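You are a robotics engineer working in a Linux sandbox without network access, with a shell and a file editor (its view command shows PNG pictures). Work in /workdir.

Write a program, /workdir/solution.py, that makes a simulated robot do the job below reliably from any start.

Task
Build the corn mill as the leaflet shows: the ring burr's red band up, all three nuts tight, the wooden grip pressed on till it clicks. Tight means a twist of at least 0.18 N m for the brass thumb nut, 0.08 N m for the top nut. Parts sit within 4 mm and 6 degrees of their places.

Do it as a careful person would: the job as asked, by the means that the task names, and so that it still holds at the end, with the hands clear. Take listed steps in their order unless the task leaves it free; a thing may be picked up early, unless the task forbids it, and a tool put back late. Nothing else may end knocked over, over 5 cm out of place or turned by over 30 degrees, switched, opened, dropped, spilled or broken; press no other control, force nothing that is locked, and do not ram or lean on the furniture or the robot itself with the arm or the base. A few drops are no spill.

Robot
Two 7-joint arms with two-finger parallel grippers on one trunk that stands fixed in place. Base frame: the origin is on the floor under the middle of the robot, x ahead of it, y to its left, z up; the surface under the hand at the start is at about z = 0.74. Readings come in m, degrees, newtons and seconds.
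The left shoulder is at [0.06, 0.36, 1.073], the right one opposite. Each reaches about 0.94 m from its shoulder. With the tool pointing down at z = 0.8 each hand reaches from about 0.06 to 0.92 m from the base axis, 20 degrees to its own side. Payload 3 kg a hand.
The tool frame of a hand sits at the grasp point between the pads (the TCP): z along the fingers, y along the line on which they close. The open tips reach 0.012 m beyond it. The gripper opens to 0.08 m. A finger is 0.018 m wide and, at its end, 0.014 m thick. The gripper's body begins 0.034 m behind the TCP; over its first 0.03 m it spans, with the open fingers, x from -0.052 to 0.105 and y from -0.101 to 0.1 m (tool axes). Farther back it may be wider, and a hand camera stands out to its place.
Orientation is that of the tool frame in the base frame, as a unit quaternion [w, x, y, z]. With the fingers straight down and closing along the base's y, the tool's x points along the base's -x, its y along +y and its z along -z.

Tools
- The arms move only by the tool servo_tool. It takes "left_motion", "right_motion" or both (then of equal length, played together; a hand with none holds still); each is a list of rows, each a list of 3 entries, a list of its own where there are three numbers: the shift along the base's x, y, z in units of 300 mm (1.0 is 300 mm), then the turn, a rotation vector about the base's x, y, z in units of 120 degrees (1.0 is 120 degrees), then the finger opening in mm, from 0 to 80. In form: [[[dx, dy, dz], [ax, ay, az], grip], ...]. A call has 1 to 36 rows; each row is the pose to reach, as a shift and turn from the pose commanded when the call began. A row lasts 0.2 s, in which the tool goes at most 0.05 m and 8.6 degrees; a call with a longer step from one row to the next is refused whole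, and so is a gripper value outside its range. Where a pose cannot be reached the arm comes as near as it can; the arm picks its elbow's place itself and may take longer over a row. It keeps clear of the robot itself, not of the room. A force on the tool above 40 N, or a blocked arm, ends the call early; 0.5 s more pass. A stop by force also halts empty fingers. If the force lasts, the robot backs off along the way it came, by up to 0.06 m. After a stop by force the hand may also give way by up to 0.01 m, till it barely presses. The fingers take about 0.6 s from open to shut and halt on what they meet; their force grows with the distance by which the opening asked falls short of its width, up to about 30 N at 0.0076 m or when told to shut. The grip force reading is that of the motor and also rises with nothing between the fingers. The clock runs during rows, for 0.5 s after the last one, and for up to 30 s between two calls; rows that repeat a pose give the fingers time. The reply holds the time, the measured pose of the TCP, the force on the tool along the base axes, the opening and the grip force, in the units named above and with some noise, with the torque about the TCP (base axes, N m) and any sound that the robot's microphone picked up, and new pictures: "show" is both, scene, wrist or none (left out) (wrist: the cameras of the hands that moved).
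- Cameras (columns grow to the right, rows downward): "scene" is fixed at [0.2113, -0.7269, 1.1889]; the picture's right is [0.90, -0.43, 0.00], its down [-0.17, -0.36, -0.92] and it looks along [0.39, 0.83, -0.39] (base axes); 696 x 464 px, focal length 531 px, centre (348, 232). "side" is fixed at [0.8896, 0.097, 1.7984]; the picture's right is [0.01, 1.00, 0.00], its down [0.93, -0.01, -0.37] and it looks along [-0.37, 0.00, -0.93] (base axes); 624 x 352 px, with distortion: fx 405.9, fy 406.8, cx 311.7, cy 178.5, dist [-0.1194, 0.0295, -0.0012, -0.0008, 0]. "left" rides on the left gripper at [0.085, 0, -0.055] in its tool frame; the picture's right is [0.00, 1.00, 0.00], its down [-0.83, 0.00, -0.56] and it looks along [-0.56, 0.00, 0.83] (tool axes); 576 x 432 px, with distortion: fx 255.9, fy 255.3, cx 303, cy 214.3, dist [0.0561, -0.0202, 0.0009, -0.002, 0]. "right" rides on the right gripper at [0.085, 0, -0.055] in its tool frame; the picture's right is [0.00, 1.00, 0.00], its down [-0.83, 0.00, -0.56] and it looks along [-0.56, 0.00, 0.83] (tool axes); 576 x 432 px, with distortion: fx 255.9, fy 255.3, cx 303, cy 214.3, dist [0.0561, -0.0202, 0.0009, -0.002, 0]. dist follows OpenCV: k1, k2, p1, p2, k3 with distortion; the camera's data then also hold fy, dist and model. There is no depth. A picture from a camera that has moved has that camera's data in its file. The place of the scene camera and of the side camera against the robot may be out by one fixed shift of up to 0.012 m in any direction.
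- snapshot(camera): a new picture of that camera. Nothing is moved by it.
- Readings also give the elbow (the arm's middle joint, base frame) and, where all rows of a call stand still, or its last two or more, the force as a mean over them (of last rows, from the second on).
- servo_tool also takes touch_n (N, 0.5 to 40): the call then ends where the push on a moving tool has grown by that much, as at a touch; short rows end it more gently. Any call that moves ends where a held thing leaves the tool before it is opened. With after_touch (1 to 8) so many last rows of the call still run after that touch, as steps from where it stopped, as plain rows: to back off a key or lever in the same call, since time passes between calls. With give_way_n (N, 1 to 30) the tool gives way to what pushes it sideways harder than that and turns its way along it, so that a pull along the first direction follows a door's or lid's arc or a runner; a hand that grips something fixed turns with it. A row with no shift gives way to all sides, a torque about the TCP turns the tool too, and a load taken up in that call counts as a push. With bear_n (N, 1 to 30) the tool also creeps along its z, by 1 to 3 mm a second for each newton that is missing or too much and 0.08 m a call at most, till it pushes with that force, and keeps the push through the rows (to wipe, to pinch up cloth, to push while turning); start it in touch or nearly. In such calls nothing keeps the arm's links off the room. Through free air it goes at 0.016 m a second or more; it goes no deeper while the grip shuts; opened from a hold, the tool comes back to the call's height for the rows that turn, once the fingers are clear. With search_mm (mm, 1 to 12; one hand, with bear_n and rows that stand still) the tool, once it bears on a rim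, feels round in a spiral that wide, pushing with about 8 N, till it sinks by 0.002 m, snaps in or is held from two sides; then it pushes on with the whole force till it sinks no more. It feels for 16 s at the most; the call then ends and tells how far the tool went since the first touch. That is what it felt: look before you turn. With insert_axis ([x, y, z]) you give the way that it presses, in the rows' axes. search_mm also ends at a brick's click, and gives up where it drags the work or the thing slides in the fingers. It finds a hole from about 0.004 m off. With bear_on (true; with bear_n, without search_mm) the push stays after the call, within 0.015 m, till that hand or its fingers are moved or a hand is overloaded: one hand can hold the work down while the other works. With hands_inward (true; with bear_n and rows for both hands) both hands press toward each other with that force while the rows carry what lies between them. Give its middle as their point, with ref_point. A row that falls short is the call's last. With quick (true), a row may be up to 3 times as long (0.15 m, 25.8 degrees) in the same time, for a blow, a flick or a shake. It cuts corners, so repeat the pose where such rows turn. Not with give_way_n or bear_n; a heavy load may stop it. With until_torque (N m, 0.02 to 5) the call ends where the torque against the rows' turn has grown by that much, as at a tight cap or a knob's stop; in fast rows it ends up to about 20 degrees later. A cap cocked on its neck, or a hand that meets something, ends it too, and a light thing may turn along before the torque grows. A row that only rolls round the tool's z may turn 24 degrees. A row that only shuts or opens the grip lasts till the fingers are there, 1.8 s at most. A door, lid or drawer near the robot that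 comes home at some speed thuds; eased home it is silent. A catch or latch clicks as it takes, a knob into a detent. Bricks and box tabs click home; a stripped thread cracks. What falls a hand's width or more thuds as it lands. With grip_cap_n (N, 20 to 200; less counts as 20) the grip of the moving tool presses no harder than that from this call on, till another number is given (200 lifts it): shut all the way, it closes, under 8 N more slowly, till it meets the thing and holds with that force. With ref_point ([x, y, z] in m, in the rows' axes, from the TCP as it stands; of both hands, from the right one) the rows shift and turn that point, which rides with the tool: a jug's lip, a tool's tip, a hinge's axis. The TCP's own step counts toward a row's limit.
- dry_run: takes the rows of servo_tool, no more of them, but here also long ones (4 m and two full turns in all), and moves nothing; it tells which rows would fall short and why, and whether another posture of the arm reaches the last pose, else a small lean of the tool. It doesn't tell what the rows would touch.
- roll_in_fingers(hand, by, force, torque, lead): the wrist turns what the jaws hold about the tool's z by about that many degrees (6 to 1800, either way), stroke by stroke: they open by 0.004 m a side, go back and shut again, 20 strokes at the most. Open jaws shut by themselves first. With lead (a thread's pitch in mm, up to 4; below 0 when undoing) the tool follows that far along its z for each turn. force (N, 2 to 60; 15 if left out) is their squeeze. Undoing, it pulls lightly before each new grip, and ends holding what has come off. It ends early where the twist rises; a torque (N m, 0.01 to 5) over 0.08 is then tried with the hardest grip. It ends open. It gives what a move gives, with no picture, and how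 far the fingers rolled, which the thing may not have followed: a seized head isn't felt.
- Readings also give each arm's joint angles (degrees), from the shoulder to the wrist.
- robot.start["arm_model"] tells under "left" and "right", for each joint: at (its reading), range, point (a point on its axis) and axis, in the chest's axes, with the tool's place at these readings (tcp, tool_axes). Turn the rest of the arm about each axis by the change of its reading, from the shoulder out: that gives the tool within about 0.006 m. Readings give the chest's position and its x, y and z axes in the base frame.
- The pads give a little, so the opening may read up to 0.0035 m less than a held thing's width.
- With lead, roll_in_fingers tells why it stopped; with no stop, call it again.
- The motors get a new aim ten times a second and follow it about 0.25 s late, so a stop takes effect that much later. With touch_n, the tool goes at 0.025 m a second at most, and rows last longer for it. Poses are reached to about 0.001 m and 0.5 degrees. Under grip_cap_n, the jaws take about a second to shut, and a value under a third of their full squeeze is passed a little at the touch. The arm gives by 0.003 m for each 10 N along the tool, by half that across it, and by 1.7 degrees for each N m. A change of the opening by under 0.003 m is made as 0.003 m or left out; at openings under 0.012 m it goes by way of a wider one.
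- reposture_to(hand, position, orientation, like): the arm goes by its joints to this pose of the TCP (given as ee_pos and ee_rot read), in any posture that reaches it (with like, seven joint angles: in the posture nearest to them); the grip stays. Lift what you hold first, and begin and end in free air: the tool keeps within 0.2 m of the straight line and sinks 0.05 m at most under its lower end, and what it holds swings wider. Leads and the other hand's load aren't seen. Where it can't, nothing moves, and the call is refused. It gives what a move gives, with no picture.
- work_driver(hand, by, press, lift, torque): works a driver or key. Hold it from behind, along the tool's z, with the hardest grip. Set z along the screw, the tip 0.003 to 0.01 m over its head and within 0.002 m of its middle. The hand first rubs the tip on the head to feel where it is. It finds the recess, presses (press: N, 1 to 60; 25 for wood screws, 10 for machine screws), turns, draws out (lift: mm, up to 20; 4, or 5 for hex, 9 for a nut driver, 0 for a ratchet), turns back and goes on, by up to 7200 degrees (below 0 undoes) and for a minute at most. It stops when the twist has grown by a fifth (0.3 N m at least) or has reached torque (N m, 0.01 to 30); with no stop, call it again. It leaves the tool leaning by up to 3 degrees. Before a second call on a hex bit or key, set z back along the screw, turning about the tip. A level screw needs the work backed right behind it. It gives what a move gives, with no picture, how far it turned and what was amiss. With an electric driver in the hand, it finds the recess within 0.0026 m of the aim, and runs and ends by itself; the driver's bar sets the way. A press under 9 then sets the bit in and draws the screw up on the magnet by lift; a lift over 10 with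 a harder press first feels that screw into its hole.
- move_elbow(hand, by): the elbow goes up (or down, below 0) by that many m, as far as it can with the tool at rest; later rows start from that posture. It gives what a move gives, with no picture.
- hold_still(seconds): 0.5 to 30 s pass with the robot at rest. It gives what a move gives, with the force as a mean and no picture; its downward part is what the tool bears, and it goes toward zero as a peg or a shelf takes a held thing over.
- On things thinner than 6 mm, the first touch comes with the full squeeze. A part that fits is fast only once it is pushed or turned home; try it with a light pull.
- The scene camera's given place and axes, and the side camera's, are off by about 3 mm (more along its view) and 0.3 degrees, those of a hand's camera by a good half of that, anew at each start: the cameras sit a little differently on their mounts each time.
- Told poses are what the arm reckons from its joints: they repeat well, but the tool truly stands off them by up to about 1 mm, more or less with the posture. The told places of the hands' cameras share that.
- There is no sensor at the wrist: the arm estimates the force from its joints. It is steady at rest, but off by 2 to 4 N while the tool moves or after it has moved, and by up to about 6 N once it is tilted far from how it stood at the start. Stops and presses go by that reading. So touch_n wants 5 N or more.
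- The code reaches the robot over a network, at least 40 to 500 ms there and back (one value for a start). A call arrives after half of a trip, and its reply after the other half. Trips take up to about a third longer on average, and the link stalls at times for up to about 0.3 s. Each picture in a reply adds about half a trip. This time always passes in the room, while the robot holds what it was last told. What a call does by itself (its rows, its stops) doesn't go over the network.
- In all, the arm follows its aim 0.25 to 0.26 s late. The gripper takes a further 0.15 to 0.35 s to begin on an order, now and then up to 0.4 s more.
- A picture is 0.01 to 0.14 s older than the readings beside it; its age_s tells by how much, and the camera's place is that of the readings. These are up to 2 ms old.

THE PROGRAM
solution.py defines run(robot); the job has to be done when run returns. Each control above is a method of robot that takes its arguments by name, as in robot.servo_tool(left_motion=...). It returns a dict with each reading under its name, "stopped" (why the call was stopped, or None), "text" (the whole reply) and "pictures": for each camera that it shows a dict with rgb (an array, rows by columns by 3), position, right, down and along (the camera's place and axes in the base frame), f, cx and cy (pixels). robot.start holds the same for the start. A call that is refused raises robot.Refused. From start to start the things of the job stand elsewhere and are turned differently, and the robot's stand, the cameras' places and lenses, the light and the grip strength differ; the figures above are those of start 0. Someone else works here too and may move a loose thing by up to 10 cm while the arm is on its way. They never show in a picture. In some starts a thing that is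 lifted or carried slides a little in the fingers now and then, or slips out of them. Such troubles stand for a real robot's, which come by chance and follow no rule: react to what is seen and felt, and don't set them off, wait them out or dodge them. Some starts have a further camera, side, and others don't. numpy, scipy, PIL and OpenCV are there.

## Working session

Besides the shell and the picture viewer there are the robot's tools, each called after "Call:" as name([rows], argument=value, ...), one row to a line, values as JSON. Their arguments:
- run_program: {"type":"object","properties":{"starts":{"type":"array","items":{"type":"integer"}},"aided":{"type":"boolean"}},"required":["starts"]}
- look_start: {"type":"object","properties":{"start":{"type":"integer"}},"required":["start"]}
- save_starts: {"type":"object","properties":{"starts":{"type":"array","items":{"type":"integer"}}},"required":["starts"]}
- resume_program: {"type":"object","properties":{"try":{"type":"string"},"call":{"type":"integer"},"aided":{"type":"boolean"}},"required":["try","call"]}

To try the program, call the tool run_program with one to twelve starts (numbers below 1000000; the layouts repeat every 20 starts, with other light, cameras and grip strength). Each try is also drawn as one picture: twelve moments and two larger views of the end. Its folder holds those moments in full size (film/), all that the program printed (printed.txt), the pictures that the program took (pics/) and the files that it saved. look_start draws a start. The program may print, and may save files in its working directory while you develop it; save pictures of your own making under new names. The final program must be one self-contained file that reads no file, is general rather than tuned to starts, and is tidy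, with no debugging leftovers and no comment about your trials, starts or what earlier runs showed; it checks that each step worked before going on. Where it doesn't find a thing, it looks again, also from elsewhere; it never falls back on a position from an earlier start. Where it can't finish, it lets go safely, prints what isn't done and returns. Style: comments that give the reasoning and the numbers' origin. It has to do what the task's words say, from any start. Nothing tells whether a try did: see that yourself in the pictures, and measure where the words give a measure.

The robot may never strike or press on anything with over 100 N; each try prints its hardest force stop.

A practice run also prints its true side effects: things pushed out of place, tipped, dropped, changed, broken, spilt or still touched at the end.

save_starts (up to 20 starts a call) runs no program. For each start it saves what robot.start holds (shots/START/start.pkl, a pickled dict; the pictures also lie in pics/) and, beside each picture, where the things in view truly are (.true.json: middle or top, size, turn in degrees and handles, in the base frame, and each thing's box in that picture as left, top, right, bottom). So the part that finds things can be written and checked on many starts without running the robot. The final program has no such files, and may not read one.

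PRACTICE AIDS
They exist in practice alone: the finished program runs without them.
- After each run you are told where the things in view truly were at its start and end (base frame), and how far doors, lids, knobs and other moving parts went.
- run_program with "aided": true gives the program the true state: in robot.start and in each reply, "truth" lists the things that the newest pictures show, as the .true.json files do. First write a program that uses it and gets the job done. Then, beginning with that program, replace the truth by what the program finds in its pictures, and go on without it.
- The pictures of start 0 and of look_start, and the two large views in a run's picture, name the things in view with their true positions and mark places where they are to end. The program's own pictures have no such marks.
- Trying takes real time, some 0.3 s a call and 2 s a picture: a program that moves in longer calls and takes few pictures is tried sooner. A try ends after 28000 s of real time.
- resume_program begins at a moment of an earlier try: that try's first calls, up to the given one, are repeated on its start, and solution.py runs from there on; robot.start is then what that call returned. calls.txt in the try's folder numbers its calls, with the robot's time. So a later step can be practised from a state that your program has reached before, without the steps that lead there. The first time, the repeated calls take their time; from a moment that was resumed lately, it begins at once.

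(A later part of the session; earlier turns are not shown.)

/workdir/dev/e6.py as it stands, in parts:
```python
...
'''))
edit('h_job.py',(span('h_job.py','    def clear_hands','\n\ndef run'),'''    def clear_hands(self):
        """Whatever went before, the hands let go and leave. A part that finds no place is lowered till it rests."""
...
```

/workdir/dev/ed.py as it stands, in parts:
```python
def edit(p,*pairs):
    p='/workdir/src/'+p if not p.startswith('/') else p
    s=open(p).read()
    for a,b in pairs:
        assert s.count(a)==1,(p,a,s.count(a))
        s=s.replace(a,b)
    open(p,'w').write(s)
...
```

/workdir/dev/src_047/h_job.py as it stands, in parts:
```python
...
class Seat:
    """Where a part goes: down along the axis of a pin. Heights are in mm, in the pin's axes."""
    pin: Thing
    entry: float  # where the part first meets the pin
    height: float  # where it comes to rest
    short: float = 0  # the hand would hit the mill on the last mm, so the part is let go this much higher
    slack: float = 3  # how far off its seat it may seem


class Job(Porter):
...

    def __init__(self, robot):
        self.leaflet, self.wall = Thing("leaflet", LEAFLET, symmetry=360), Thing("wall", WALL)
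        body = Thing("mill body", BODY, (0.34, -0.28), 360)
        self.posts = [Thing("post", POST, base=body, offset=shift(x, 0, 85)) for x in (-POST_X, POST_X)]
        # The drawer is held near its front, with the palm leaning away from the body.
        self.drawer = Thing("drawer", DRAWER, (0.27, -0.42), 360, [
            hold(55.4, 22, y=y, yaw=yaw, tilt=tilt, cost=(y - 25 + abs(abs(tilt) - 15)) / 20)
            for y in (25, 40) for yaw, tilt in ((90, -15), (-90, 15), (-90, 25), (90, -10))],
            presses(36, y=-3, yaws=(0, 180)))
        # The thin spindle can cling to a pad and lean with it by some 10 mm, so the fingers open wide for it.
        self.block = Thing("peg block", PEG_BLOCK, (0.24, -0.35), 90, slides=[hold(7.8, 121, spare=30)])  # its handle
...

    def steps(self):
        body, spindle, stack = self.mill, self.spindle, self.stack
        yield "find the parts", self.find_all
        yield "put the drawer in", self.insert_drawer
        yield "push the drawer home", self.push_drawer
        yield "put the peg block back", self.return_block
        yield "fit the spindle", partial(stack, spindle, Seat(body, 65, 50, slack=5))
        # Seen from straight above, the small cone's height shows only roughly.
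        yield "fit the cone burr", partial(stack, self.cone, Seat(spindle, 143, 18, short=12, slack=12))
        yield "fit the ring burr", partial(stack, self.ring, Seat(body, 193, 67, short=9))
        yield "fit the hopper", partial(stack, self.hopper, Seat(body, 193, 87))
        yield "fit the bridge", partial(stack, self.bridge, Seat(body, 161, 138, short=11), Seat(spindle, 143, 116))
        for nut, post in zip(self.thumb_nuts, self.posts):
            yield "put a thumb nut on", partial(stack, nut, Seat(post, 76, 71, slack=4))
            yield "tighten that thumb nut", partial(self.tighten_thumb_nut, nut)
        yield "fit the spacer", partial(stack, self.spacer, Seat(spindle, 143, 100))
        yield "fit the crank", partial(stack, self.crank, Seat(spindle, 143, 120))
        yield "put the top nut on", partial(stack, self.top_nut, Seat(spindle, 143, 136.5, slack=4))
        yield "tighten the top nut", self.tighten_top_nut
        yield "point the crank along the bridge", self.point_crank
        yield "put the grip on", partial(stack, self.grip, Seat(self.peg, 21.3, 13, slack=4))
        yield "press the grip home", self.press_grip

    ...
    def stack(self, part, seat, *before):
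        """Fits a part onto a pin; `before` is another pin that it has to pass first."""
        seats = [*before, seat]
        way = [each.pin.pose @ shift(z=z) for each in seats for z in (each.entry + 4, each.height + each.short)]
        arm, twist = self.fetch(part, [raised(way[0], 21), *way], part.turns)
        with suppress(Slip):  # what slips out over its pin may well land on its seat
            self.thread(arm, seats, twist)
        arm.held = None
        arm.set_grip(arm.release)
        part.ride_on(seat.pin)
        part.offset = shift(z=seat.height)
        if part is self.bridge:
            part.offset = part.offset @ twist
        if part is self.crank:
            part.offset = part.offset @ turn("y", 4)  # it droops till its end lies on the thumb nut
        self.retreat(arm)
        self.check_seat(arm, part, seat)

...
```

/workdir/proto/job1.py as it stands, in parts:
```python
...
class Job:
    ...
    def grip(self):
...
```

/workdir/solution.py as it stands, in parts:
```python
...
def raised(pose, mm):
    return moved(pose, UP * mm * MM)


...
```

```bash
cd /workdir && cat src/f_eyes.py
```

```text
# ---------------------------------------------------------------- finding things

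CELL = 5 * MM  # the maps of the table are made of such cells
CELLS = np.stack(np.meshgrid(np.arange(0, 1.3, CELL), np.arange(-1, 1, CELL), TABLE, indexing="ij"), -1)[:, :, 0]
FOUND = 0.3  # the support from which a fit counts; right fits get 0.45 to 0.85
SEATED = 0.4  # a part that sits askew on its seat still gets about 0.3
SURE = 0.55  # no wrong fit gets this much


def map_table(pictures):
    """Two maps: where some picture shows the commonest colour before the robot, and where any looks at all."""
    bare, viewed = np.zeros((2, *CELLS.shape[:2]), bool)
    for picture in pictures:
        pixels = picture.project(CELLS)
        seen = ((pixels > 0) & (pixels < picture.size - 1)).all(2)
        seen &= picture.sample(np.float32(picture.painted(picture.covers)), pixels) == 0
        tints = picture.sample(picture.tints, pixels)
        usual = np.median(tints[seen & (np.abs(CELLS[..., :2] - [0.55, 0]) < [0.2, 0.5]).all(2)], 0)
        bare |= seen & (np.linalg.norm(tints - usual, axis=2) < 0.11)
        viewed |= seen
    return bare, viewed


def find_table(bare, viewed):
    """The low and high corner of the work top, which stands square to the robot: the best run of bare strips."""
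    corners = np.array([[0.4, -0.45], [0.7, 0.45]])
    for axis in (1, 0):
        band = (CELLS[..., 1 - axis] > corners[0, 1 - axis]) & (CELLS[..., 1 - axis] < corners[1, 1 - axis])
        share = (bare & band).sum(1 - axis) / np.maximum((viewed & band).sum(1 - axis), 1)
        balance = np.r_[0, np.cumsum(share - 0.3)]
        end = np.argmax(balance - np.minimum.accumulate(balance))
        corners[:, axis] = CELLS[0, 0, axis] + CELL * np.array([np.argmin(balance[:end]), end - 1])
    return corners


def find_leaflet(bare, table):
    """Roughly where the leaflet stands: a patch of its size that is never seen bare, with bare table before it."""
    around = np.stack(np.meshgrid(*[np.arange(-60, 61) * CELL] * 2, 0, indexing="ij"), -1)[:, :, 0]
    allowed = (CELLS[..., 0] < table[1, 0] - 0.12) & ((CELLS[..., :2] > table[0]) & (CELLS[..., :2] < table[1])).all(2)
    matches = []
    for yaw in range(-135, -44, 3):  # it faces the robot, to be read
        x, y, _ = np.moveaxis(apply(turn("z", -yaw), around) / MM, -1, 0)
        under, near = (abs(x) < 210) & (y > 0) & (y < 120), (abs(x) < 250) & (y > -40) & (y < 80)
        score = cv2.filter2D(np.float32(bare), -1, np.float32(np.where(under, -1, near))) * allowed
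        matches.append((score.max(), yaw, tuple(CELLS.reshape(-1, 3)[score.argmax(), :2])))
    _, yaw, place = max(matches)
    return on_table(*place, yaw)


def likeness(tints, tint):
    """How like a tint others are, from 0 to 1. Glare and shade change a colour's depth far more than its hue."""
    depth = math.hypot(*tint)
    deeper, aside = np.moveaxis((tints - tint) @ np.array([[tint[0], -tint[1]], [tint[1], tint[0]]]) / depth, -1, 0)
    return np.exp(-0.5 * ((deeper / (0.13 + 0.3 * depth)) ** 2 + (aside / (0.1 + 0.08 * depth)) ** 2))


class Eyes:
    """The hands' cameras, and the places of the things as they show them."""

    def __init__(self, robot, arms, things):
        self.things = things
        self.table = None  # the low and high corner of the work top
        self.mounts = {}  # each camera's pose in its tool's axes
        for arm in arms:
            shot = robot.start["pictures"][arm.side]
            told = moved(np.eye(4), shot["position"])
            told[:3, :3] = Rotation.from_matrix(np.array([shot["right"], shot["down"], shot["along"]]).T).as_matrix()
            self.mounts[arm] = inverse(arm.pose) @ told

    def calibrate(self, arm, shots):
        """A camera sits some mm off its told place. Its pictures of its own finger tips tell by how much."""
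        pictures, pads = [Picture(shot, self.mounts[arm]) for shot in shots], pad_edges(arm.opening)
        sight = unit(pads.middle - pictures[0].eye)
        starts = [scan(pads, moved(np.eye(4), depth * MM * sight), pictures, 6, 0.5, axes=across(sight))
                  for depth in np.arange(-6, 6.1, 1.5)]
        found = max((fit(pads, start, pictures, (4, 4, 4, 0, 0, 0), prior=np.eye(4), reaches=(2, 1.5, 1.5))
                     for start in starts), key=support_of)
        self.mounts[arm] = inverse(found.pose) @ self.mounts[arm]

    @staticmethod
    def shoot(arm):
        """A picture is up to 0.14 s older than its readings, so the arm first has to be at rest."""
        arm.call("hold_still", seconds=0.5)
        return arm.call("snapshot", camera=arm.side)["pictures"][arm.side]

    def develop(self, arm, shot, pose):
        return Picture(shot, pose @ self.mounts[arm], [(finger_shape(round(arm.opening)), pose)])

    def look(self, arm):
        shot = self.shoot(arm)
        return self.develop(arm, shot, arm.pose)

    def known(self, but=None):
        """(shape, pose) of the things whose places are known."""
        return [(t.shape, t.pose) for t in self.things if t is not but and not t.root.lost]

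    def covers(self, thing, pose):
        """The other things that are near enough to hide a part of this one."""
        return [(shape, at) for shape, at in self.known(thing)
                if gap(at, pose) < shape.radius + thing.shape.radius + 0.15]

    @staticmethod
    def colour_match(thing, pose, pictures, covers):
        """How well the best third of a thing has its colour, from 0.3 to 1; glare may wash out the rest."""
        if thing.tint is None:
            return 1.0
        inside = apply(pose, thing.shape.inside)
        seen = [(picture, inside[picture.shows(inside, covers)]) for picture in pictures]
        tints = [picture.sample(picture.tints, picture.project(points)) for picture, points in seen if len(points)]
        share = np.percentile(likeness(np.vstack(tints), thing.tint), 70) if tints else 0.0
        return math.sqrt(0.1 + 0.9 * share)

    def measure(self, thing, pose, pictures, reach, yaws=(0,)):
        """Fits a thing that stands on the table within `reach` mm of a pose."""
        shape, covers = thing.shape, self.covers(thing, pose)
        probes = apply(pose, shape.inside[::1 + len(shape.inside) // 150])
        views = [picture.shows(probes, covers).mean() / picture.pixel_size(probes.mean(0)) for picture in pictures]
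        pictures = [pictures[index] for index in np.argsort(views)[::-1][:3] if views[index] > 0.3 * max(views)]
        ends = (0, 180) if np.ptp(yaws) > 180 else (0,)  # the crank's two ends look much alike from afar
        while pictures:
            pose = scan(shape, pose, pictures[:2], reach, reach / 6, yaws, covers)
            if reach / 6 * MM < 2 * pictures[0].pixel_size(probes.mean(0)):  # from 2 pixels off, the fit takes over
                break
            reach, yaws = reach / 3, np.linspace(-1, 1, 5) * np.ptp(yaws) / len(yaws) if len(yaws) > 1 else (0,)
        middle = apply(pose, shape.middle)
        fits = [fit(shape, spun(pose, yaw, middle), pictures, (5, 5, 0, 0, 0, 5 * thing.oriented), covers,
                    frame=moved(np.eye(4), middle)) for yaw in ends]
        found = max(fits, key=support_of)
        found.support *= self.colour_match(thing, found.pose, pictures, covers)
        return found

    def spots(self, thing, pictures):
        """Where the pictures show the thing's colour together with sharp edges, the likeliest places first."""
        found = []
        for picture in pictures:
            on_top = ((picture.ground[..., :2] > self.table[0]) & (picture.ground[..., :2] < self.table[1])).all(2)
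            mask = cv2.erode(np.uint8(on_top), np.ones((7, 7))) * ~picture.painted(self.known() + picture.covers)
            size = thing.shape.radius / (picture.eye[2] - TABLE) * picture.lens[0, 0]
            sharp = np.clip(picture.ridges.max(0) / 128 - 0.6, 0, 1)  # without the grain
            colour, edges = (cv2.GaussianBlur(cv2.resize(image * mask, None, fx=0.25, fy=0.25,
                                                         interpolation=cv2.INTER_AREA), (0, 0), 0.4 * size / 4)
                             for image in (likeness(picture.tints, thing.tint), sharp))
            weight = (colour + 0.1) * np.sqrt(edges * size)
            peaks = np.argwhere((weight == ndimage.maximum_filter(weight, size / 4 + 2)) & (weight > 0.15))
            if len(peaks):
                height = min(thing.shape.high - thing.shape.low) / 2 if thing.fell else thing.shape.middle[2]
                places = picture.on_plane(peaks[:, ::-1] * 4 + 1.5, TABLE + height)
                strayed = np.linalg.norm(places - thing.pose[:3, 3], axis=1) if thing.fell else 0  # few roll far
                found += zip(weight[tuple(peaks.T)] / (1 + strayed / 0.5), places)
        kept = []
        for _, place in sorted(found, key=lambda spot: -spot[0]):
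            if all(np.linalg.norm(place - other) > 0.4 * thing.shape.radius + 5 * MM for other in kept):
                kept.append(place)
        return kept

    def settle(self, thing, pose):
        """Takes a pose for a lost thing's, unless another thing stands there."""
        for shape, at in self.known():
            # What fell leans on its neighbours, and may have pushed the light ones away.
            overlap = 1 * MM if not thing.fell else FAR if shape.radius < 0.1 else 4 * MM
            if apart(thing.shape, pose, shape, at) < -overlap or gap(pose, at) < 12 * MM:
                return
        thing.pose, thing.lost = pose, False

    def search(self, wanted, pictures):
        """Seeks lost things that stand upright. A sure match is taken at once; doubtful ones compete at the end."""
        matches = []
        for thing in (thing for thing in wanted if not thing.fell):
            shape = thing.shape
            yaws = np.arange(0, thing.symmetry, 7.5) if thing.symmetry else (0,)
            for place in self.spots(thing, pictures)[:6]:
                pose = moved(np.eye(4), place - shape.middle)
                found = self.measure(thing, pose, pictures, 0.4 * shape.radius / MM + 6, yaws)
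                if found.support > FOUND and found.points > 12:
                    matches.append((found, thing))
                    if found.support > SURE:
                        self.settle(thing, found.pose)
                if not thing.lost:
                    break
        for found, thing in sorted(matches, key=lambda match: -match[0].support):
            if thing.lost:
                self.settle(thing, found.pose)

    def merit(self, thing, pictures, found):
        """Rates a fit of a fallen part. Several parts have much the same edges either way up, so more has to count."""
        pose = found.pose
        sunk = max(0.0, -thing.shape.height(pose) / MM - 3.5)
        merit = found.support + 0.06 * thing.shape.upright(pose) - 0.03 * sunk
        if thing.shape is RING:
            facing = [RED_BAND[~RING.hides(RED_BAND, apply(inverse(pose), picture.eye), -0.1 * MM)]
                      for picture in pictures]
            reds = [picture.sample(picture.tints, picture.project(apply(pose, points)))[:, 0]
                    for picture, points in zip(pictures, facing) if len(points)]
            merit += 0.5 * np.clip(np.percentile(np.hstack([0, *reds]), 75), 0, 0.3)  # 0 on steel, 0.3 on the band
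        if thing.shape is SPINDLE:
            collar = fit(COLLAR, pose, pictures, (1, 1, 3, 0, 0, 0), [(SHAFT, pose)], reaches=(3, 2, 1.5))
            merit += 0.3 * (collar.support - 0.25)  # 0.1 without a collar, 0.4 with one
        if thing.shape is THUMB_NUT:
            boss = fit(BOSS, pose, pictures, (0.5, 0.5, 1, 0, 0, 0), [(WHEEL, pose)], reaches=(2, 1.5))
            merit += 0.01 * min(boss.points, 120) * (boss.support - 0.2)  # 0.1 without a boss, 0.4 with one
        return merit

    def examine(self, thing, place, pictures):
        """Seeks a fallen part near a place. The pictures are from different sides.

        A round part may lie any way. A flat one lands as it was held, or propped on something, or on its edge.
        """
        shape, covers, fits = thing.shape, self.covers(thing, on_table(*place[:2])), []
        radius = shape.radius / MM
        step = min(radius / 7, np.median(shape.high - shape.low) / MM / 4, 6)
        sight = unit(pictures[0].eye - place)
        flat = [("y", -14), ("y", 14), *product("x", (-127, -90, -14, 0, 14, 90, 127))]  # 127: the crank on its peg
        for axis, lean in product("y", range(0, 181, 18)) if thing.waists else flat:
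            yaws = np.arange(0, 360, np.degrees(2 * step / radius)) if lean % 180 or not thing.waists else (0,)
            pose = scan(shape, shape.laid(turn(axis, lean), place), pictures[:1], 0.8 * radius, step, yaws, covers)
            # If it is propped on something, it is nearer to the first camera than it seemed.
            pose = scan(shape, moved(pose, 12 * MM * sight), pictures, 15, step, covers=covers,
                        axes=[sight, across(sight)[0]])
            fits.append(shake(shape, pose, pictures, step, covers))
        merit, centre = partial(self.merit, thing, pictures), moved(np.eye(4), shape.middle)
        best = max(fits, key=merit).pose
        for pose in (best, best @ centre @ turn("x" if thing.waists else "z", 180) @ inverse(centre)):  # end for end
            fits.append(shake(shape, pose, pictures, step / 2, covers))
            middle = apply(fits[-1].pose, shape.middle)
            fits.append(fit(shape, shape.laid(fits[-1].pose, middle), pictures, (4, 4, 0.3, 0.5, 0.5, 8), covers,
                            moved(np.eye(4), middle)))
        found = max(fits, key=merit)
        if min(found.support, merit(found)) * self.colour_match(thing, found.pose, pictures, covers) > FOUND:
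            on_top = shape.height(found.pose) < 5 * MM
            stands = on_top and shape.upright(found.pose)
            attitude = turn("z", yaw_of(found.pose)) if stands else found.pose
            self.settle(thing, shape.laid(attitude, apply(found.pose, shape.middle)) if on_top else found.pose)
            thing.fell = thing.lost or not stands

    def confirm(self, thing, picture):
        """Measures a thing on the table anew. If it isn't where it was, the rest of the picture is searched."""
        yaws = np.degrees(np.linspace(-4, 4, 5) * MM / thing.shape.radius) if thing.oriented else (0,)
        found = self.measure(thing, thing.pose, [picture], 9, yaws)
        if found.support < SURE:  # a long thing that was shifted along its length still half fits its old place
            found = max(found, self.measure(thing, thing.pose, [picture], 36, 3 * np.array(yaws)), key=support_of)
        thing.lost = found.support < FOUND
        if thing.lost:
            self.search([thing], [picture])
        else:
            thing.pose = found.pose

    def review(self, picture, but):
        """Confirms the other things that stand on the table near the camera and in plain view."""
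        for thing in self.things:
            if thing is not but and thing.tint and thing.base is None and not thing.lost:
                points, covers = apply(thing.pose, thing.shape.inside), self.covers(thing, thing.pose)
                if gap(thing.pose, picture.pose) < 0.3 and picture.shows(points, covers).mean() > 0.8:
                    self.confirm(thing, picture)

    def refit(self, thing, picture, spread, start=None, **options):
        """Fits a thing near its pose (see `fit`)."""
        pose = thing.pose
        return fit(thing.shape, pose if start is None else start, [picture], spread, self.covers(thing, pose),
                   **{"prior": pose, **options})

    def measure_mill(self, body, picture):
        """The body's height is left a little free, to take up what the arm's own reckoning is out by."""
        if len(Outline(picture, body.shape, body.pose, self.covers(body, body.pose))) < 70:
            return  # from close by, the hopper may hide nearly all of it
        self.confirm(body, picture)
        if body.lost:
            raise Trouble("the mill isn't where it was")
        level = on_table(*body.pose[:2, 3], yaw_of(body.pose))
        body.pose = self.refit(body, picture, (3, 3, 0.7, 0, 0, 2), body.pose, prior=level, reaches=(2, 1.5)).pose

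    def measure_pin(self, pin, picture):
        """Leans the spindle or a post about its foot, till its top is where the picture shows it, if it does.

        The spindle does lean, by up to 3 mm. And what is measured right beside the fingers is hardly put out by the
        camera's errors.
        """
        pose = pin.pose
        shifted = scan(pin.shape, pose, [picture], 3.5, 0.7, covers=self.covers(pin, pose))
        x, y, _ = np.degrees((inverse(pose) @ shifted)[:3, 3] / (0.85 * pin.shape.high[2]))
        found = self.refit(pin, picture, (0.3, 0.3, 0, 1, 1, 0), pose @ turn("x", -y) @ turn("y", x),
                           reaches=(2, 1.5, 1.5))
        shows = found.support > FOUND and found.points > 12
        if shows:
            pin.pose = found.pose
        return shows

    def measure_load(self, part, picture):
        """How the held part sits in the fingers. It can slide down the pads and swing about the line between them."""
        pose, tool, fits = part.pose, part.base.pose, []
        level, middle = moved(turn("z", yaw_of(tool)), tool[:3, 3]), apply(pose, part.shape.middle)
        for sag in range(0, 25, 6):
            prior = raised(pose, -sag)
            start = scan(part.shape, prior, [picture], 4.5, 0.75, axes=across(unit(middle - picture.eye)))
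            fits.append(self.refit(part, picture, (1.2, 0.7, 4, 1, 4, part.oriented), start, frame=level, prior=prior))
        found = max(fits, key=evidence_of)
        if np.linalg.norm(apply(found.pose, part.shape.middle) - middle) < 2 * MM:
            # It hasn't slid. Then its depth is known better from where it stood than from its size in the picture.
            found = self.refit(part, picture, (0.5, 0.5, 0.5, 0.5, 2, 0.5 * part.oriented), found.pose, frame=level,
                               reaches=(2, 1.5))
        if found.support < FOUND:
            raise Trouble(f"the {part.name} doesn't show in the fingers as it should")
        part.pose = found.pose

    def measure_rise(self, part, picture, way):
        """Seeks a part all along the way (a vector) that it may be short of its seat, and gives the best fit."""
        pose, fits = part.pose, []
        axes = unit(np.array([way, np.cross(way, pose[:3, 3] - picture.eye)]))
        spread = (1, 1, 2, 1.5, 1.5, part.oriented) if way[2] > np.hypot(*way[:2]) else (1, 2, 1, 1, 1, 1)
        for share in np.linspace(0, 1, 2 + int(np.linalg.norm(way) / (7 * MM))):
            start = moved(pose, share * way)
            start = scan(part.shape, start, [picture], 4, 1, covers=self.covers(part, pose), axes=axes)
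            fits.append(self.refit(part, picture, spread, start, prior=start, reaches=(3, 2, 1.5)))
            if fits[-1].support > SURE and fits[-1].points > 25:
                break
        return max(fits, key=lambda found: found.support * min(found.points, 25))

    def measure_crank(self, crank, picture):
        """Tells whether the crank shows. It may point any way about the spindle, and droops by some degrees."""
        pose = moved(turn("y", 3.5), crank.pose[:3, 3])
        covers = self.covers(crank, pose)
        start = scan(crank.shape, pose, [picture], 1.5, 1.5, np.arange(0, 360, 2), covers, pivot=pose[:3, 3])
        found = self.refit(crank, picture, (0.7, 0.7, 0.5, 1, 1, 3), start, prior=start)
        # Its hub alone, with some 40 points, fits whichever way it points.
        shows = found.support > SEATED and found.points > 100
        if shows:
            crank.pose = found.pose
        return shows
```

```bash
cd /workdir && grep -h "slipped out" runs/*/printed.txt | sed 's/^#[0-9]* //' | sort | uniq -c | sort -rn; for f in runs/*/printed.txt; do if grep -q "crank slipped\|bridge slipped\|drawer slipped" $f; then echo "== $f: $(grep -c Trouble $f) troubles; $(tail -1 $f | cut -c1-150)"; grep "slipped" $f; fi; done; cat dev/slips.txt | head -30
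```

```text
     12 Trouble: the crank slipped out of the fingers.
     11 Trouble: the spindle slipped out of the fingers.
     11 Trouble: the drawer slipped out of the fingers.
     10 Trouble: the bridge slipped out of the fingers.
      7 Trouble: the hopper slipped out of the fingers.
      5 Trouble: the thumb nut slipped out of the fingers.
      4 Trouble: the ring burr slipped out of the fingers.
      3 Trouble: the spacer slipped out of the fingers.
      2 trouble thumb nut the thumb nut slipped out of the fingers
      2 Trouble: the top nut slipped out of the fingers.
      2 Trouble: the grip slipped out of the fingers.
      1 trouble ring burr the ring burr slipped out of the fingers
      1 trouble hopper the hopper slipped out of the fingers
      1 trouble cone burr the cone burr slipped out of the fingers
      1 drop failed the crank slipped out of the fingers
      1 Trouble: the cone burr slipped out of the fingers.
== runs/022_start300/printed.txt: 2 troubles; #729 The mill is built.
#174 Trouble: the bridge slipped out of the fingers.
== runs/028_start340/printed.txt: 3 troubles; #734 The mill is built.
#318 Trouble: the spacer slipped out of the fingers.
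#384 Trouble: the crank slipped out of the fingers.
#406 Trouble: the crank slipped out of the fingers.
== runs/034_start360/printed.txt: 9 troubles; #367 Stopped, as no hand gets at the spindle. Not done: fit the spindle, fit the cone burr, fit the ring burr, fit the hopper, fit the bridge, put a t
#37 Trouble: the drawer slipped out of the fingers.
#98 Trouble: the spindle slipped out of the fingers.
== runs/034_start361/printed.txt: 11 troubles; #632 Stopped, as no hand gets at the top nut. Not done: put the top nut on, tighten the top nut, point the crank along the bridge, put the grip on, pr
#59 Trouble: the drawer slipped out of the fingers.
#153 Trouble: the cone burr slipped out of the fingers.
#485 Trouble: the top nut slipped out of the fingers.
== runs/034_start362/printed.txt: 8 troubles; #417 Stopped, as the drawer is nowhere to be seen. Not done: put the drawer in, push the drawer home, put the peg block back, fit the spindle, fit the
#63 Trouble: the drawer slipped out of the fingers.
== runs/034_start363/printed.txt: 8 troubles; #1159 The mill is built.
#59 Trouble: the drawer slipped out of the fingers.
#183 Trouble: the spindle slipped out of the fingers.
#367 Trouble: the hopper slipped out of the fingers.
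== runs/034_start364/printed.txt: 4 troubles; #793 The mill is built.
#151 Trouble: the hopper slipped out of the fingers.
#387 Trouble: the crank slipped out of the fingers.
#409 Trouble: the crank slipped out of the fingers.
#468 Trouble: the top nut slipped out of the fingers.
== runs/034_start365/printed.txt: 5 troubles; #918 The mill is built.
#38 Trouble: the drawer slipped out of the fingers.
#150 Trouble: the ring burr slipped out of the fingers.
#218 Trouble: the hopper slipped out of the fingers.
#310 Trouble: the bridge slipped out of the fingers.
#472 Trouble: the spacer slipped out of the fingers.
== runs/034_start366/printed.txt: 5 troubles; #829 The mill is built.
#146 Trouble: the ring burr slipped out of the fingers.
#240 Trouble: the hopper slipped out of the fingers.
#316 Trouble: the bridge slipped out of the fingers.
== runs/034_start367/printed.txt: 4 troubles; #844 The mill is built.
#352 Trouble: the spacer slipped out of the fingers.
#419 Trouble: the crank slipped out of the fingers.
#763 Trouble: the grip slipped out of the fingers.
== runs/036_start370/printed.txt: 4 troubles; #800 The mill is built.
#59 Trouble: the drawer slipped out of the fingers.
#262 Trouble: the bridge slipped out of the fingers.
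#470 Trouble: the crank slipped out of the fingers.
== runs/036_start371/printed.txt: 5 troubles; #851 The mill is built.
#35 Trouble: the drawer slipped out of the fingers.
#221 Trouble: the bridge slipped out of the fingers.
#432 Trouble: the crank slipped out of the fingers.
#482 Trouble: the crank slipped out of the fingers.
== runs/036_start372/printed.txt: 3 troubles; #835 The mill is built.
#37 Trouble: the drawer slipped out of the fingers.
#253 Trouble: the bridge slipped out of the fingers.
#475 Trouble: the crank slipped out of the fingers.
== runs/036_start373/printed.txt: 10 troubles; #608 Stopped, as the crank isn't where it was. Not done: fit the crank, put the top nut on, tighten the top nut, point the crank along the bridge, put
#42 Trouble: the drawer slipped out of the fingers.
#275 Trouble: the bridge slipped out of the fingers.
#490 Trouble: the crank slipped out of the fingers.
== runs/039_start376/printed.txt: 0 troubles; #583 drop failed the crank slipped out of the fingers
#583 drop failed the crank slipped out of the fingers
== runs/040_start378/printed.txt: 1 troubles; #744 The mill is built.
#198 Trouble: the bridge slipped out of the fingers.
== runs/040_start381/printed.txt: 1 troubles; #721 The mill is built.
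#351 Trouble: the crank slipped out of the fingers.
== runs/041_start400/printed.txt: 6 troubles; The mill is built.
Trouble: the drawer slipped out of the fingers.
Trouble: the drawer slipped out of the fingers.
Trouble: the bridge slipped out of the fingers.
Trouble: the thumb nut slipped out of the fingers.
Trouble: the thumb nut slipped out of the fingers.
== runs/047_start401/printed.txt: 2 troubles; The mill is built.
Trouble: the crank slipped out of the fingers.
== runs/047_start406/printed.txt: 2 troubles; The mill is built.
Trouble: the spindle slipped out of the fingers.
Trouble: the bridge slipped out of the fingers.
drawer,bridge,crank;3
```

```bash
cd /workdir && for f in runs/0{2[3-9],3,4}*/printed.txt; do l=$(grep -a "Stopped, as\|Traceback" $f | head -1 | cut -c1-130); [ -n "$l" ] && echo "$(dirname $f | cut -c6-): $l"; done; cat dev/exp_drop.py | head -70
```

```text
023_start307: #202 Stopped, as the fingers didn't get the spindle. Not done: fit the spindle, fit the cone burr, fit the ring burr, fit the hopp
023_start313: #224 Stopped, as the fingers didn't get the spindle. Not done: fit the spindle, fit the cone burr, fit the ring burr, fit the hopp
023_start316: #32 Stopped, as there is no place to put the crank down. Not done: put the drawer in, push the drawer home, put the peg block back
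026_start330: Traceback (most recent call last):
026_start331: Traceback (most recent call last):
030_start351: #102 Stopped, as no hand gets at the spindle. Not done: fit the spindle, fit the cone burr, fit the ring burr, fit the hopper, fit
030_start352: #442 Stopped, as no hand gets at the spindle. Not done: fit the spindle, fit the cone burr, fit the ring burr, fit the hopper, fit
032_start352: #130 Stopped, as no hand gets at the spindle. Not done: fit the spindle, fit the cone burr, fit the ring burr, fit the hopper, fit
034_start360: #367 Stopped, as no hand gets at the spindle. Not done: fit the spindle, fit the cone burr, fit the ring burr, fit the hopper, fit
034_start361: #632 Stopped, as no hand gets at the top nut. Not done: put the top nut on, tighten the top nut, point the crank along the bridge,
034_start362: #417 Stopped, as the drawer is nowhere to be seen. Not done: put the drawer in, push the drawer home, put the peg block back, fit 
034_start368: #772 Stopped, as no hand gets at the spindle. Not done: fit the spindle, fit the cone burr, fit the ring burr, fit the hopper, fit
036_start373: #608 Stopped, as the crank isn't where it was. Not done: fit the crank, put the top nut on, tighten the top nut, point the crank a
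038_start374: Traceback (most recent call last):
041_start396: Stopped, as no hand gets at the thumb nut on the mill. Not done: tighten that thumb nut, put a thumb nut on, tighten that thumb nu
041_start397: Stopped, as the right arm can't move so. Not done: fit the crank, put the top nut on, tighten the top nut, point the crank along t
041_start399: Stopped, as no hand gets at the thumb nut on the mill. Not done: tighten that thumb nut, put a thumb nut on, tighten that thumb nu
043_start397: #357 Stopped, as the right arm can't move so. Not done: fit the crank, put the top nut on, tighten the top nut, point the crank al

def run(robot):
    robot = Spy(robot); job = Job(robot); DEV['job'] = job; DEV['truth'] = robot.start.get('truth', [])
    with open('log.pkl', 'ab') as f: pickle.dump(dict(n=0, where='start', start={k: v for k, v in robot.start.items()}), f)
    job.attempt(job.find_all)
    rng = np.random.default_rng(int(robot.start['left_ee_pos'][0] * 1e4))
    parts = [job.spindle, job.cone, job.ring, job.hopper, *job.thumb_nuts, job.spacer, job.top_nut, job.grip, job.crank, job.bridge, job.drawer]
    for part in parts:
        try:
            job.tries.clear()
            job.find(part.root)
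            plan = cheapest(plan for h in part.holds for plan in job.picks(part, h, job.arms) if not plan.pick.blockers)
            if plan is None: note('SKIP', part.name); continue
            before = part.pose
            arm = job.take(part, plan)
            to = unit(np.r_[(job.mill.pose - arm.pose)[:2, 3], 0]) * 0.7 + UP * 0.7
            far = np.linalg.norm((job.mill.pose - arm.pose)[:2, 3])
            k = int(rng.integers(0, 5)) if far > 0.25 else int(rng.integers(0, 2))
            if far < 0.2: to = UP + np.r_[rng.normal(size=2) * 0.2, 0]
            arm.held = None; part.lose()
            rows = [[list(to * 0.025 * (i + 1) / 0.3), [0, 0, 0], 0 if i < k else arm.release + 6] for i in range(k + 3)]
            arm.grip = min(80, arm.release + 6)
            arm.call('servo_tool', **{arm.side + '_motion': rows}, touch_n=None) if False else arm.call('servo_tool', **{arm.side + '_motion': rows})
            job.recover(); arm.call('hold_still', seconds=3)
            ts = []
            for cam in ('scene', arm.side):
                ts += [t for t in robot.robot.snapshot(camera=cam)['truth'] if t['name'] == TRUE_NAME.get(part.name, part.name)]; DEV['n'] += 1
            others = [n.pose[:2, 3] for n in job.thumb_nuts if n is not part]
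            if part in job.thumb_nuts: ts = [t for t in ts if np.linalg.norm(np.array(t['centre'][:2]) - others[0]) > 0.012]
            if not ts: _print('DROP', part.name, 'k', k, 'not seen'); continue
            t = ts[0]; c = np.array(t['centre'])
            _print('DROP', part.name, 'k', k, 'went %.0f' % (np.linalg.norm(c[:2] - before[:2, 3]) / MM), 'tilt', t['tilt'], 'z', t['foot_top_z'])
            note('DROP', part.name, t)
            part.pose = on_table(*c[:2]) @ (shift(-70, 0, 6) @ turn('y', 90) if part is job.spindle else shift(*-part.shape.middle[:2] / MM))
            if c[2] < 0.7: continue
            for d in (0.36, 0.2, 0.2):
                job.view(np.r_[c[:2], TABLE] + np.r_[rng.normal(size=2) * 0.05 * d, 0], d); note('VIEWED', part.name, d, DEV['n'])
            part.lost = False
        except Trouble as e:
            _print('trouble', part.name, e)
            job.attempt(job.recover)
    job.attempt(job.clear_hands)
    pickle.dump(dict(job=freeze(job), step=1), open('state_%d.pkl' % DEV['n'], 'wb'))
```

```bash
cd /workdir/dev && cat ed.py && python - <<'EOF'
from ed import edit
edit('h_job.py',
 ('''    slack: float = 3  # how far off its seat it may seem
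''','''    slack: float = 3  # how far off its seat it may seem
    hover: float = 21  # how much higher it arrives, to be looked at before it goes down
'''),
 ('''        yield "fit the spindle", partial(stack, spindle, Seat(body, 65, 50, slack=5))
''','''        # The smooth spindle can slide down the pads by 25 mm on its way; even then its foot should clear the body.
        yield "fit the spindle", partial(stack, spindle, Seat(body, 65, 50, slack=5, hover=42))
'''),
 ('[raised(way[0], 21), *way]','[raised(way[0], seats[0].hover), *way]'),
 ('''    def __init__(self, robot):
        self.leaflet,''','''    def __init__(self, robot):
        """Tints are as the hands' cameras show the parts, and widths as the opening reads with a part in the grip."""
        self.leaflet,'''),
 ('''    def steps(self):
''','''    def steps(self):
        """In the leaflet's order. The seats' heights add up from the sizes of the parts under them."""
'''))
EOF
cd /workdir && diff -r src dev/src_047; dev/build.sh && awk 'length>120' solution.py | wc -l && cat dev/mock.py | head -40
```

```text
def edit(p,*pairs):
    p='/workdir/src/'+p if not p.startswith('/') else p
    s=open(p).read()
    for a,b in pairs:
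        assert s.count(a)==1,(p,a,s.count(a))
        s=s.replace(a,b)
    open(p,'w').write(s)
def span(p,a,b):
    s=open('/workdir/src/'+p).read(); i=s.index(a); return s[i:s.index(b,i)]
diff -r src/h_job.py dev/src_047/h_job.py
29d28
<     hover: float = 21  # how much higher it arrives, to be looked at before it goes down
36d34
<         """Tints are as the hands' cameras show the parts, and widths as the opening reads with a part in the grip."""
74d71
<         """In the leaflet's order. The seats' heights add up from the sizes of the parts under them."""
80,81c77
<         # The smooth spindle can slide down the pads by 25 mm on its way; even then its foot should clear the body.
<         yield "fit the spindle", partial(stack, spindle, Seat(body, 65, 50, slack=5, hover=42))
---
>         yield "fit the spindle", partial(stack, spindle, Seat(body, 65, 50, slack=5))
250c246
<         arm, twist = self.fetch(part, [raised(way[0], seats[0].hover), *way], part.turns)
---
>         arm, twist = self.fetch(part, [raised(way[0], 21), *way], part.turns)
2384 solution.py
0
"""kinematic mock of the robot with stubbed eyes, for checking plans"""
import os
os.environ['OMP_NUM_THREADS']=os.environ['OPENBLAS_NUM_THREADS']='1'
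from lib import *
import time,traceback
G=SOL
class Refused(Exception): pass
LAY=pickle.load(open('/workdir/dev/layouts.pkl','rb'))
NAME={'meal drawer':'drawer','copper hopper':'hopper','brass thumb nut':'thumb nut','wooden grip':'grip','mill leaflet':'leaflet'}
class Robot:
    def __init__(self,st):
        self.start=s=pickle.load(open('/workdir/shots/%d/start.pkl'%(st%20),'rb')); self.Refused=Refused; self.t=0; self.n=0
        self.K={h:Kinematics(s['arm_model'][h],np.array(s['chest position'])) for h in('left','right')}
        self.q={h:np.radians(s[h+'_joint angles']) for h in self.K}; self.w={h:0.08 for h in self.K}; self.job=None; self.worst={}
    def reply(self,text=''):
        r=dict(t=round(self.t,1),text=text,stopped=None,pictures={'left':None,'right':None,'scene':None}); self.n+=1
        for h in self.K:
            T=self.K[h].chain(self.q[h])[0][0]
            r.update({h+'_ee_pos':T[:3,3],h+'_ee_rot':np.roll(Rotation.from_matrix(T[:3,:3]).as_quat(),1),h+'_joint angles':np.degrees(self.q[h]),h+'_gripper_width':self.w[h],h+'_gripper_force':0,h+'_contact_force':[0,0,0],h+'_torque':[0,0,0]})
        return r
    def where(self): return '>'.join(f.name for f in traceback.extract_stack() if '/src/' in f.filename and f.name not in('call','servo','attempt','move','put','run'))
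    def check(self,h):
        J=self.job; arm=next(a for a in J.arms if a.side==h); T=self.K[h].chain(self.q[h])[0][0]
        d=J.planner.link_room(arm,self.q[h])[0]/MM
        if d<3: self.warn('links',d)
        for t in J.planner.standing([self.target]):
            d=apart(hand_shape(round(self.w[h]*1000)),T,t.shape,t.pose)/MM
            if d<1: self.warn('hand-'+t.name,d)
            if arm.held and t.root is not J.mill and t is not arm.held.stand:
                d=apart(arm.held.shape,T@arm.held.offset,t.shape,t.pose)/MM
                if d<1: self.warn('load-'+t.name,d)
    target=None
    def warn(self,what,d):
        k=(what,self.where(),self.target and self.target.name); self.worst[k]=min(self.worst.get(k,99),d)
    def snapshot(self,camera): self.t+=0.3; return self.reply()
    def hold_still(self,seconds): self.t+=seconds; return self.reply()
    def roll_in_fingers(self,**k): self.target.offset=shift(z=65); return self.reply('rose to the torque')
    def reposture_to(self,hand,position,orientation,like): self.q[hand]=np.radians(like); self.t+=2.5; return self.reply()
    def servo_tool(self,**k):
        text='heard: snap' if k.get('bear_n') else ''
```

```bash
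cd /workdir/dev && tail -25 mock.py && nproc && (time timeout 500 python mock.py $(seq 0 19)) 2>&1 | tail -50
```

```text
    l0=J.slide
    def slide(part,plan): p=part.pose; l0(part,plan); ev.append('SLID %s %.0f'%(part.name,gap(p,part.pose)/MM))
    J.slide=slide
    J.surround=surround
    a0=J.set_aside
    def aside(part,*a,**k): ev.append('ASIDE:'+part.name); a0(part,*a,**k)
    J.set_aside=aside
    p0=J.plan_carry
    def plan(part,*a):
        p=p0(part,*a)
        if p is None: ev.append('NOPLAN:'+part.name)
        elif p.place.cost>6 or verbose: ev.append('>%s:%.0f'%(part.name,p.place.cost))
        return p
    J.plan_carry=plan
    G.print=lambda *a:ev.append('['+' '.join(a)+']')
    t0=time.time()
    for k,(name,step) in enumerate(list(J.steps())[:upto]):
        if J.attempt(step): ev.append('FAILED '+name); break
    else: J.attempt(J.clear_hands)
    print(st,'sim %d calls %d cpu %d'%(r.t,r.n,time.time()-t0),' '.join(ev)[:700])
    for k,d in r.worst.items(): print('    %.1f'%d,*k)
    sys.stdout.flush()
    return J
if __name__=='__main__':
    for st in map(int,sys.argv[1:]): mock(st)
2
0 sim 462 calls 281 cpu 49 
1 sim 480 calls 288 cpu 49 
2 sim 559 calls 330 cpu 60 >drawer:16 ASIDE:thumb nut NOPLAN:crank ASIDE:crank SLID crank 16 NOPLAN:crank ASIDE:crank SLID crank 184
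3 sim 509 calls 303 cpu 56 >drawer:15 ASIDE:spacer bridge:r0+4
4 sim 470 calls 284 cpu 48 
5 sim 517 calls 305 cpu 55 drawer:l7+0 NOPLAN:bridge ASIDE:bridge SLID bridge 215
6 sim 504 calls 302 cpu 60 NOPLAN:bridge ASIDE:bridge SLID bridge 22 bridge:l5+4
7 sim 499 calls 299 cpu 49 >drawer:15 ASIDE:grip
8 sim 515 calls 305 cpu 59 >drawer:17 ASIDE:crank top nut:r1+4

real	8m20.014s
user	8m19.546s
sys	0m0.260s
```

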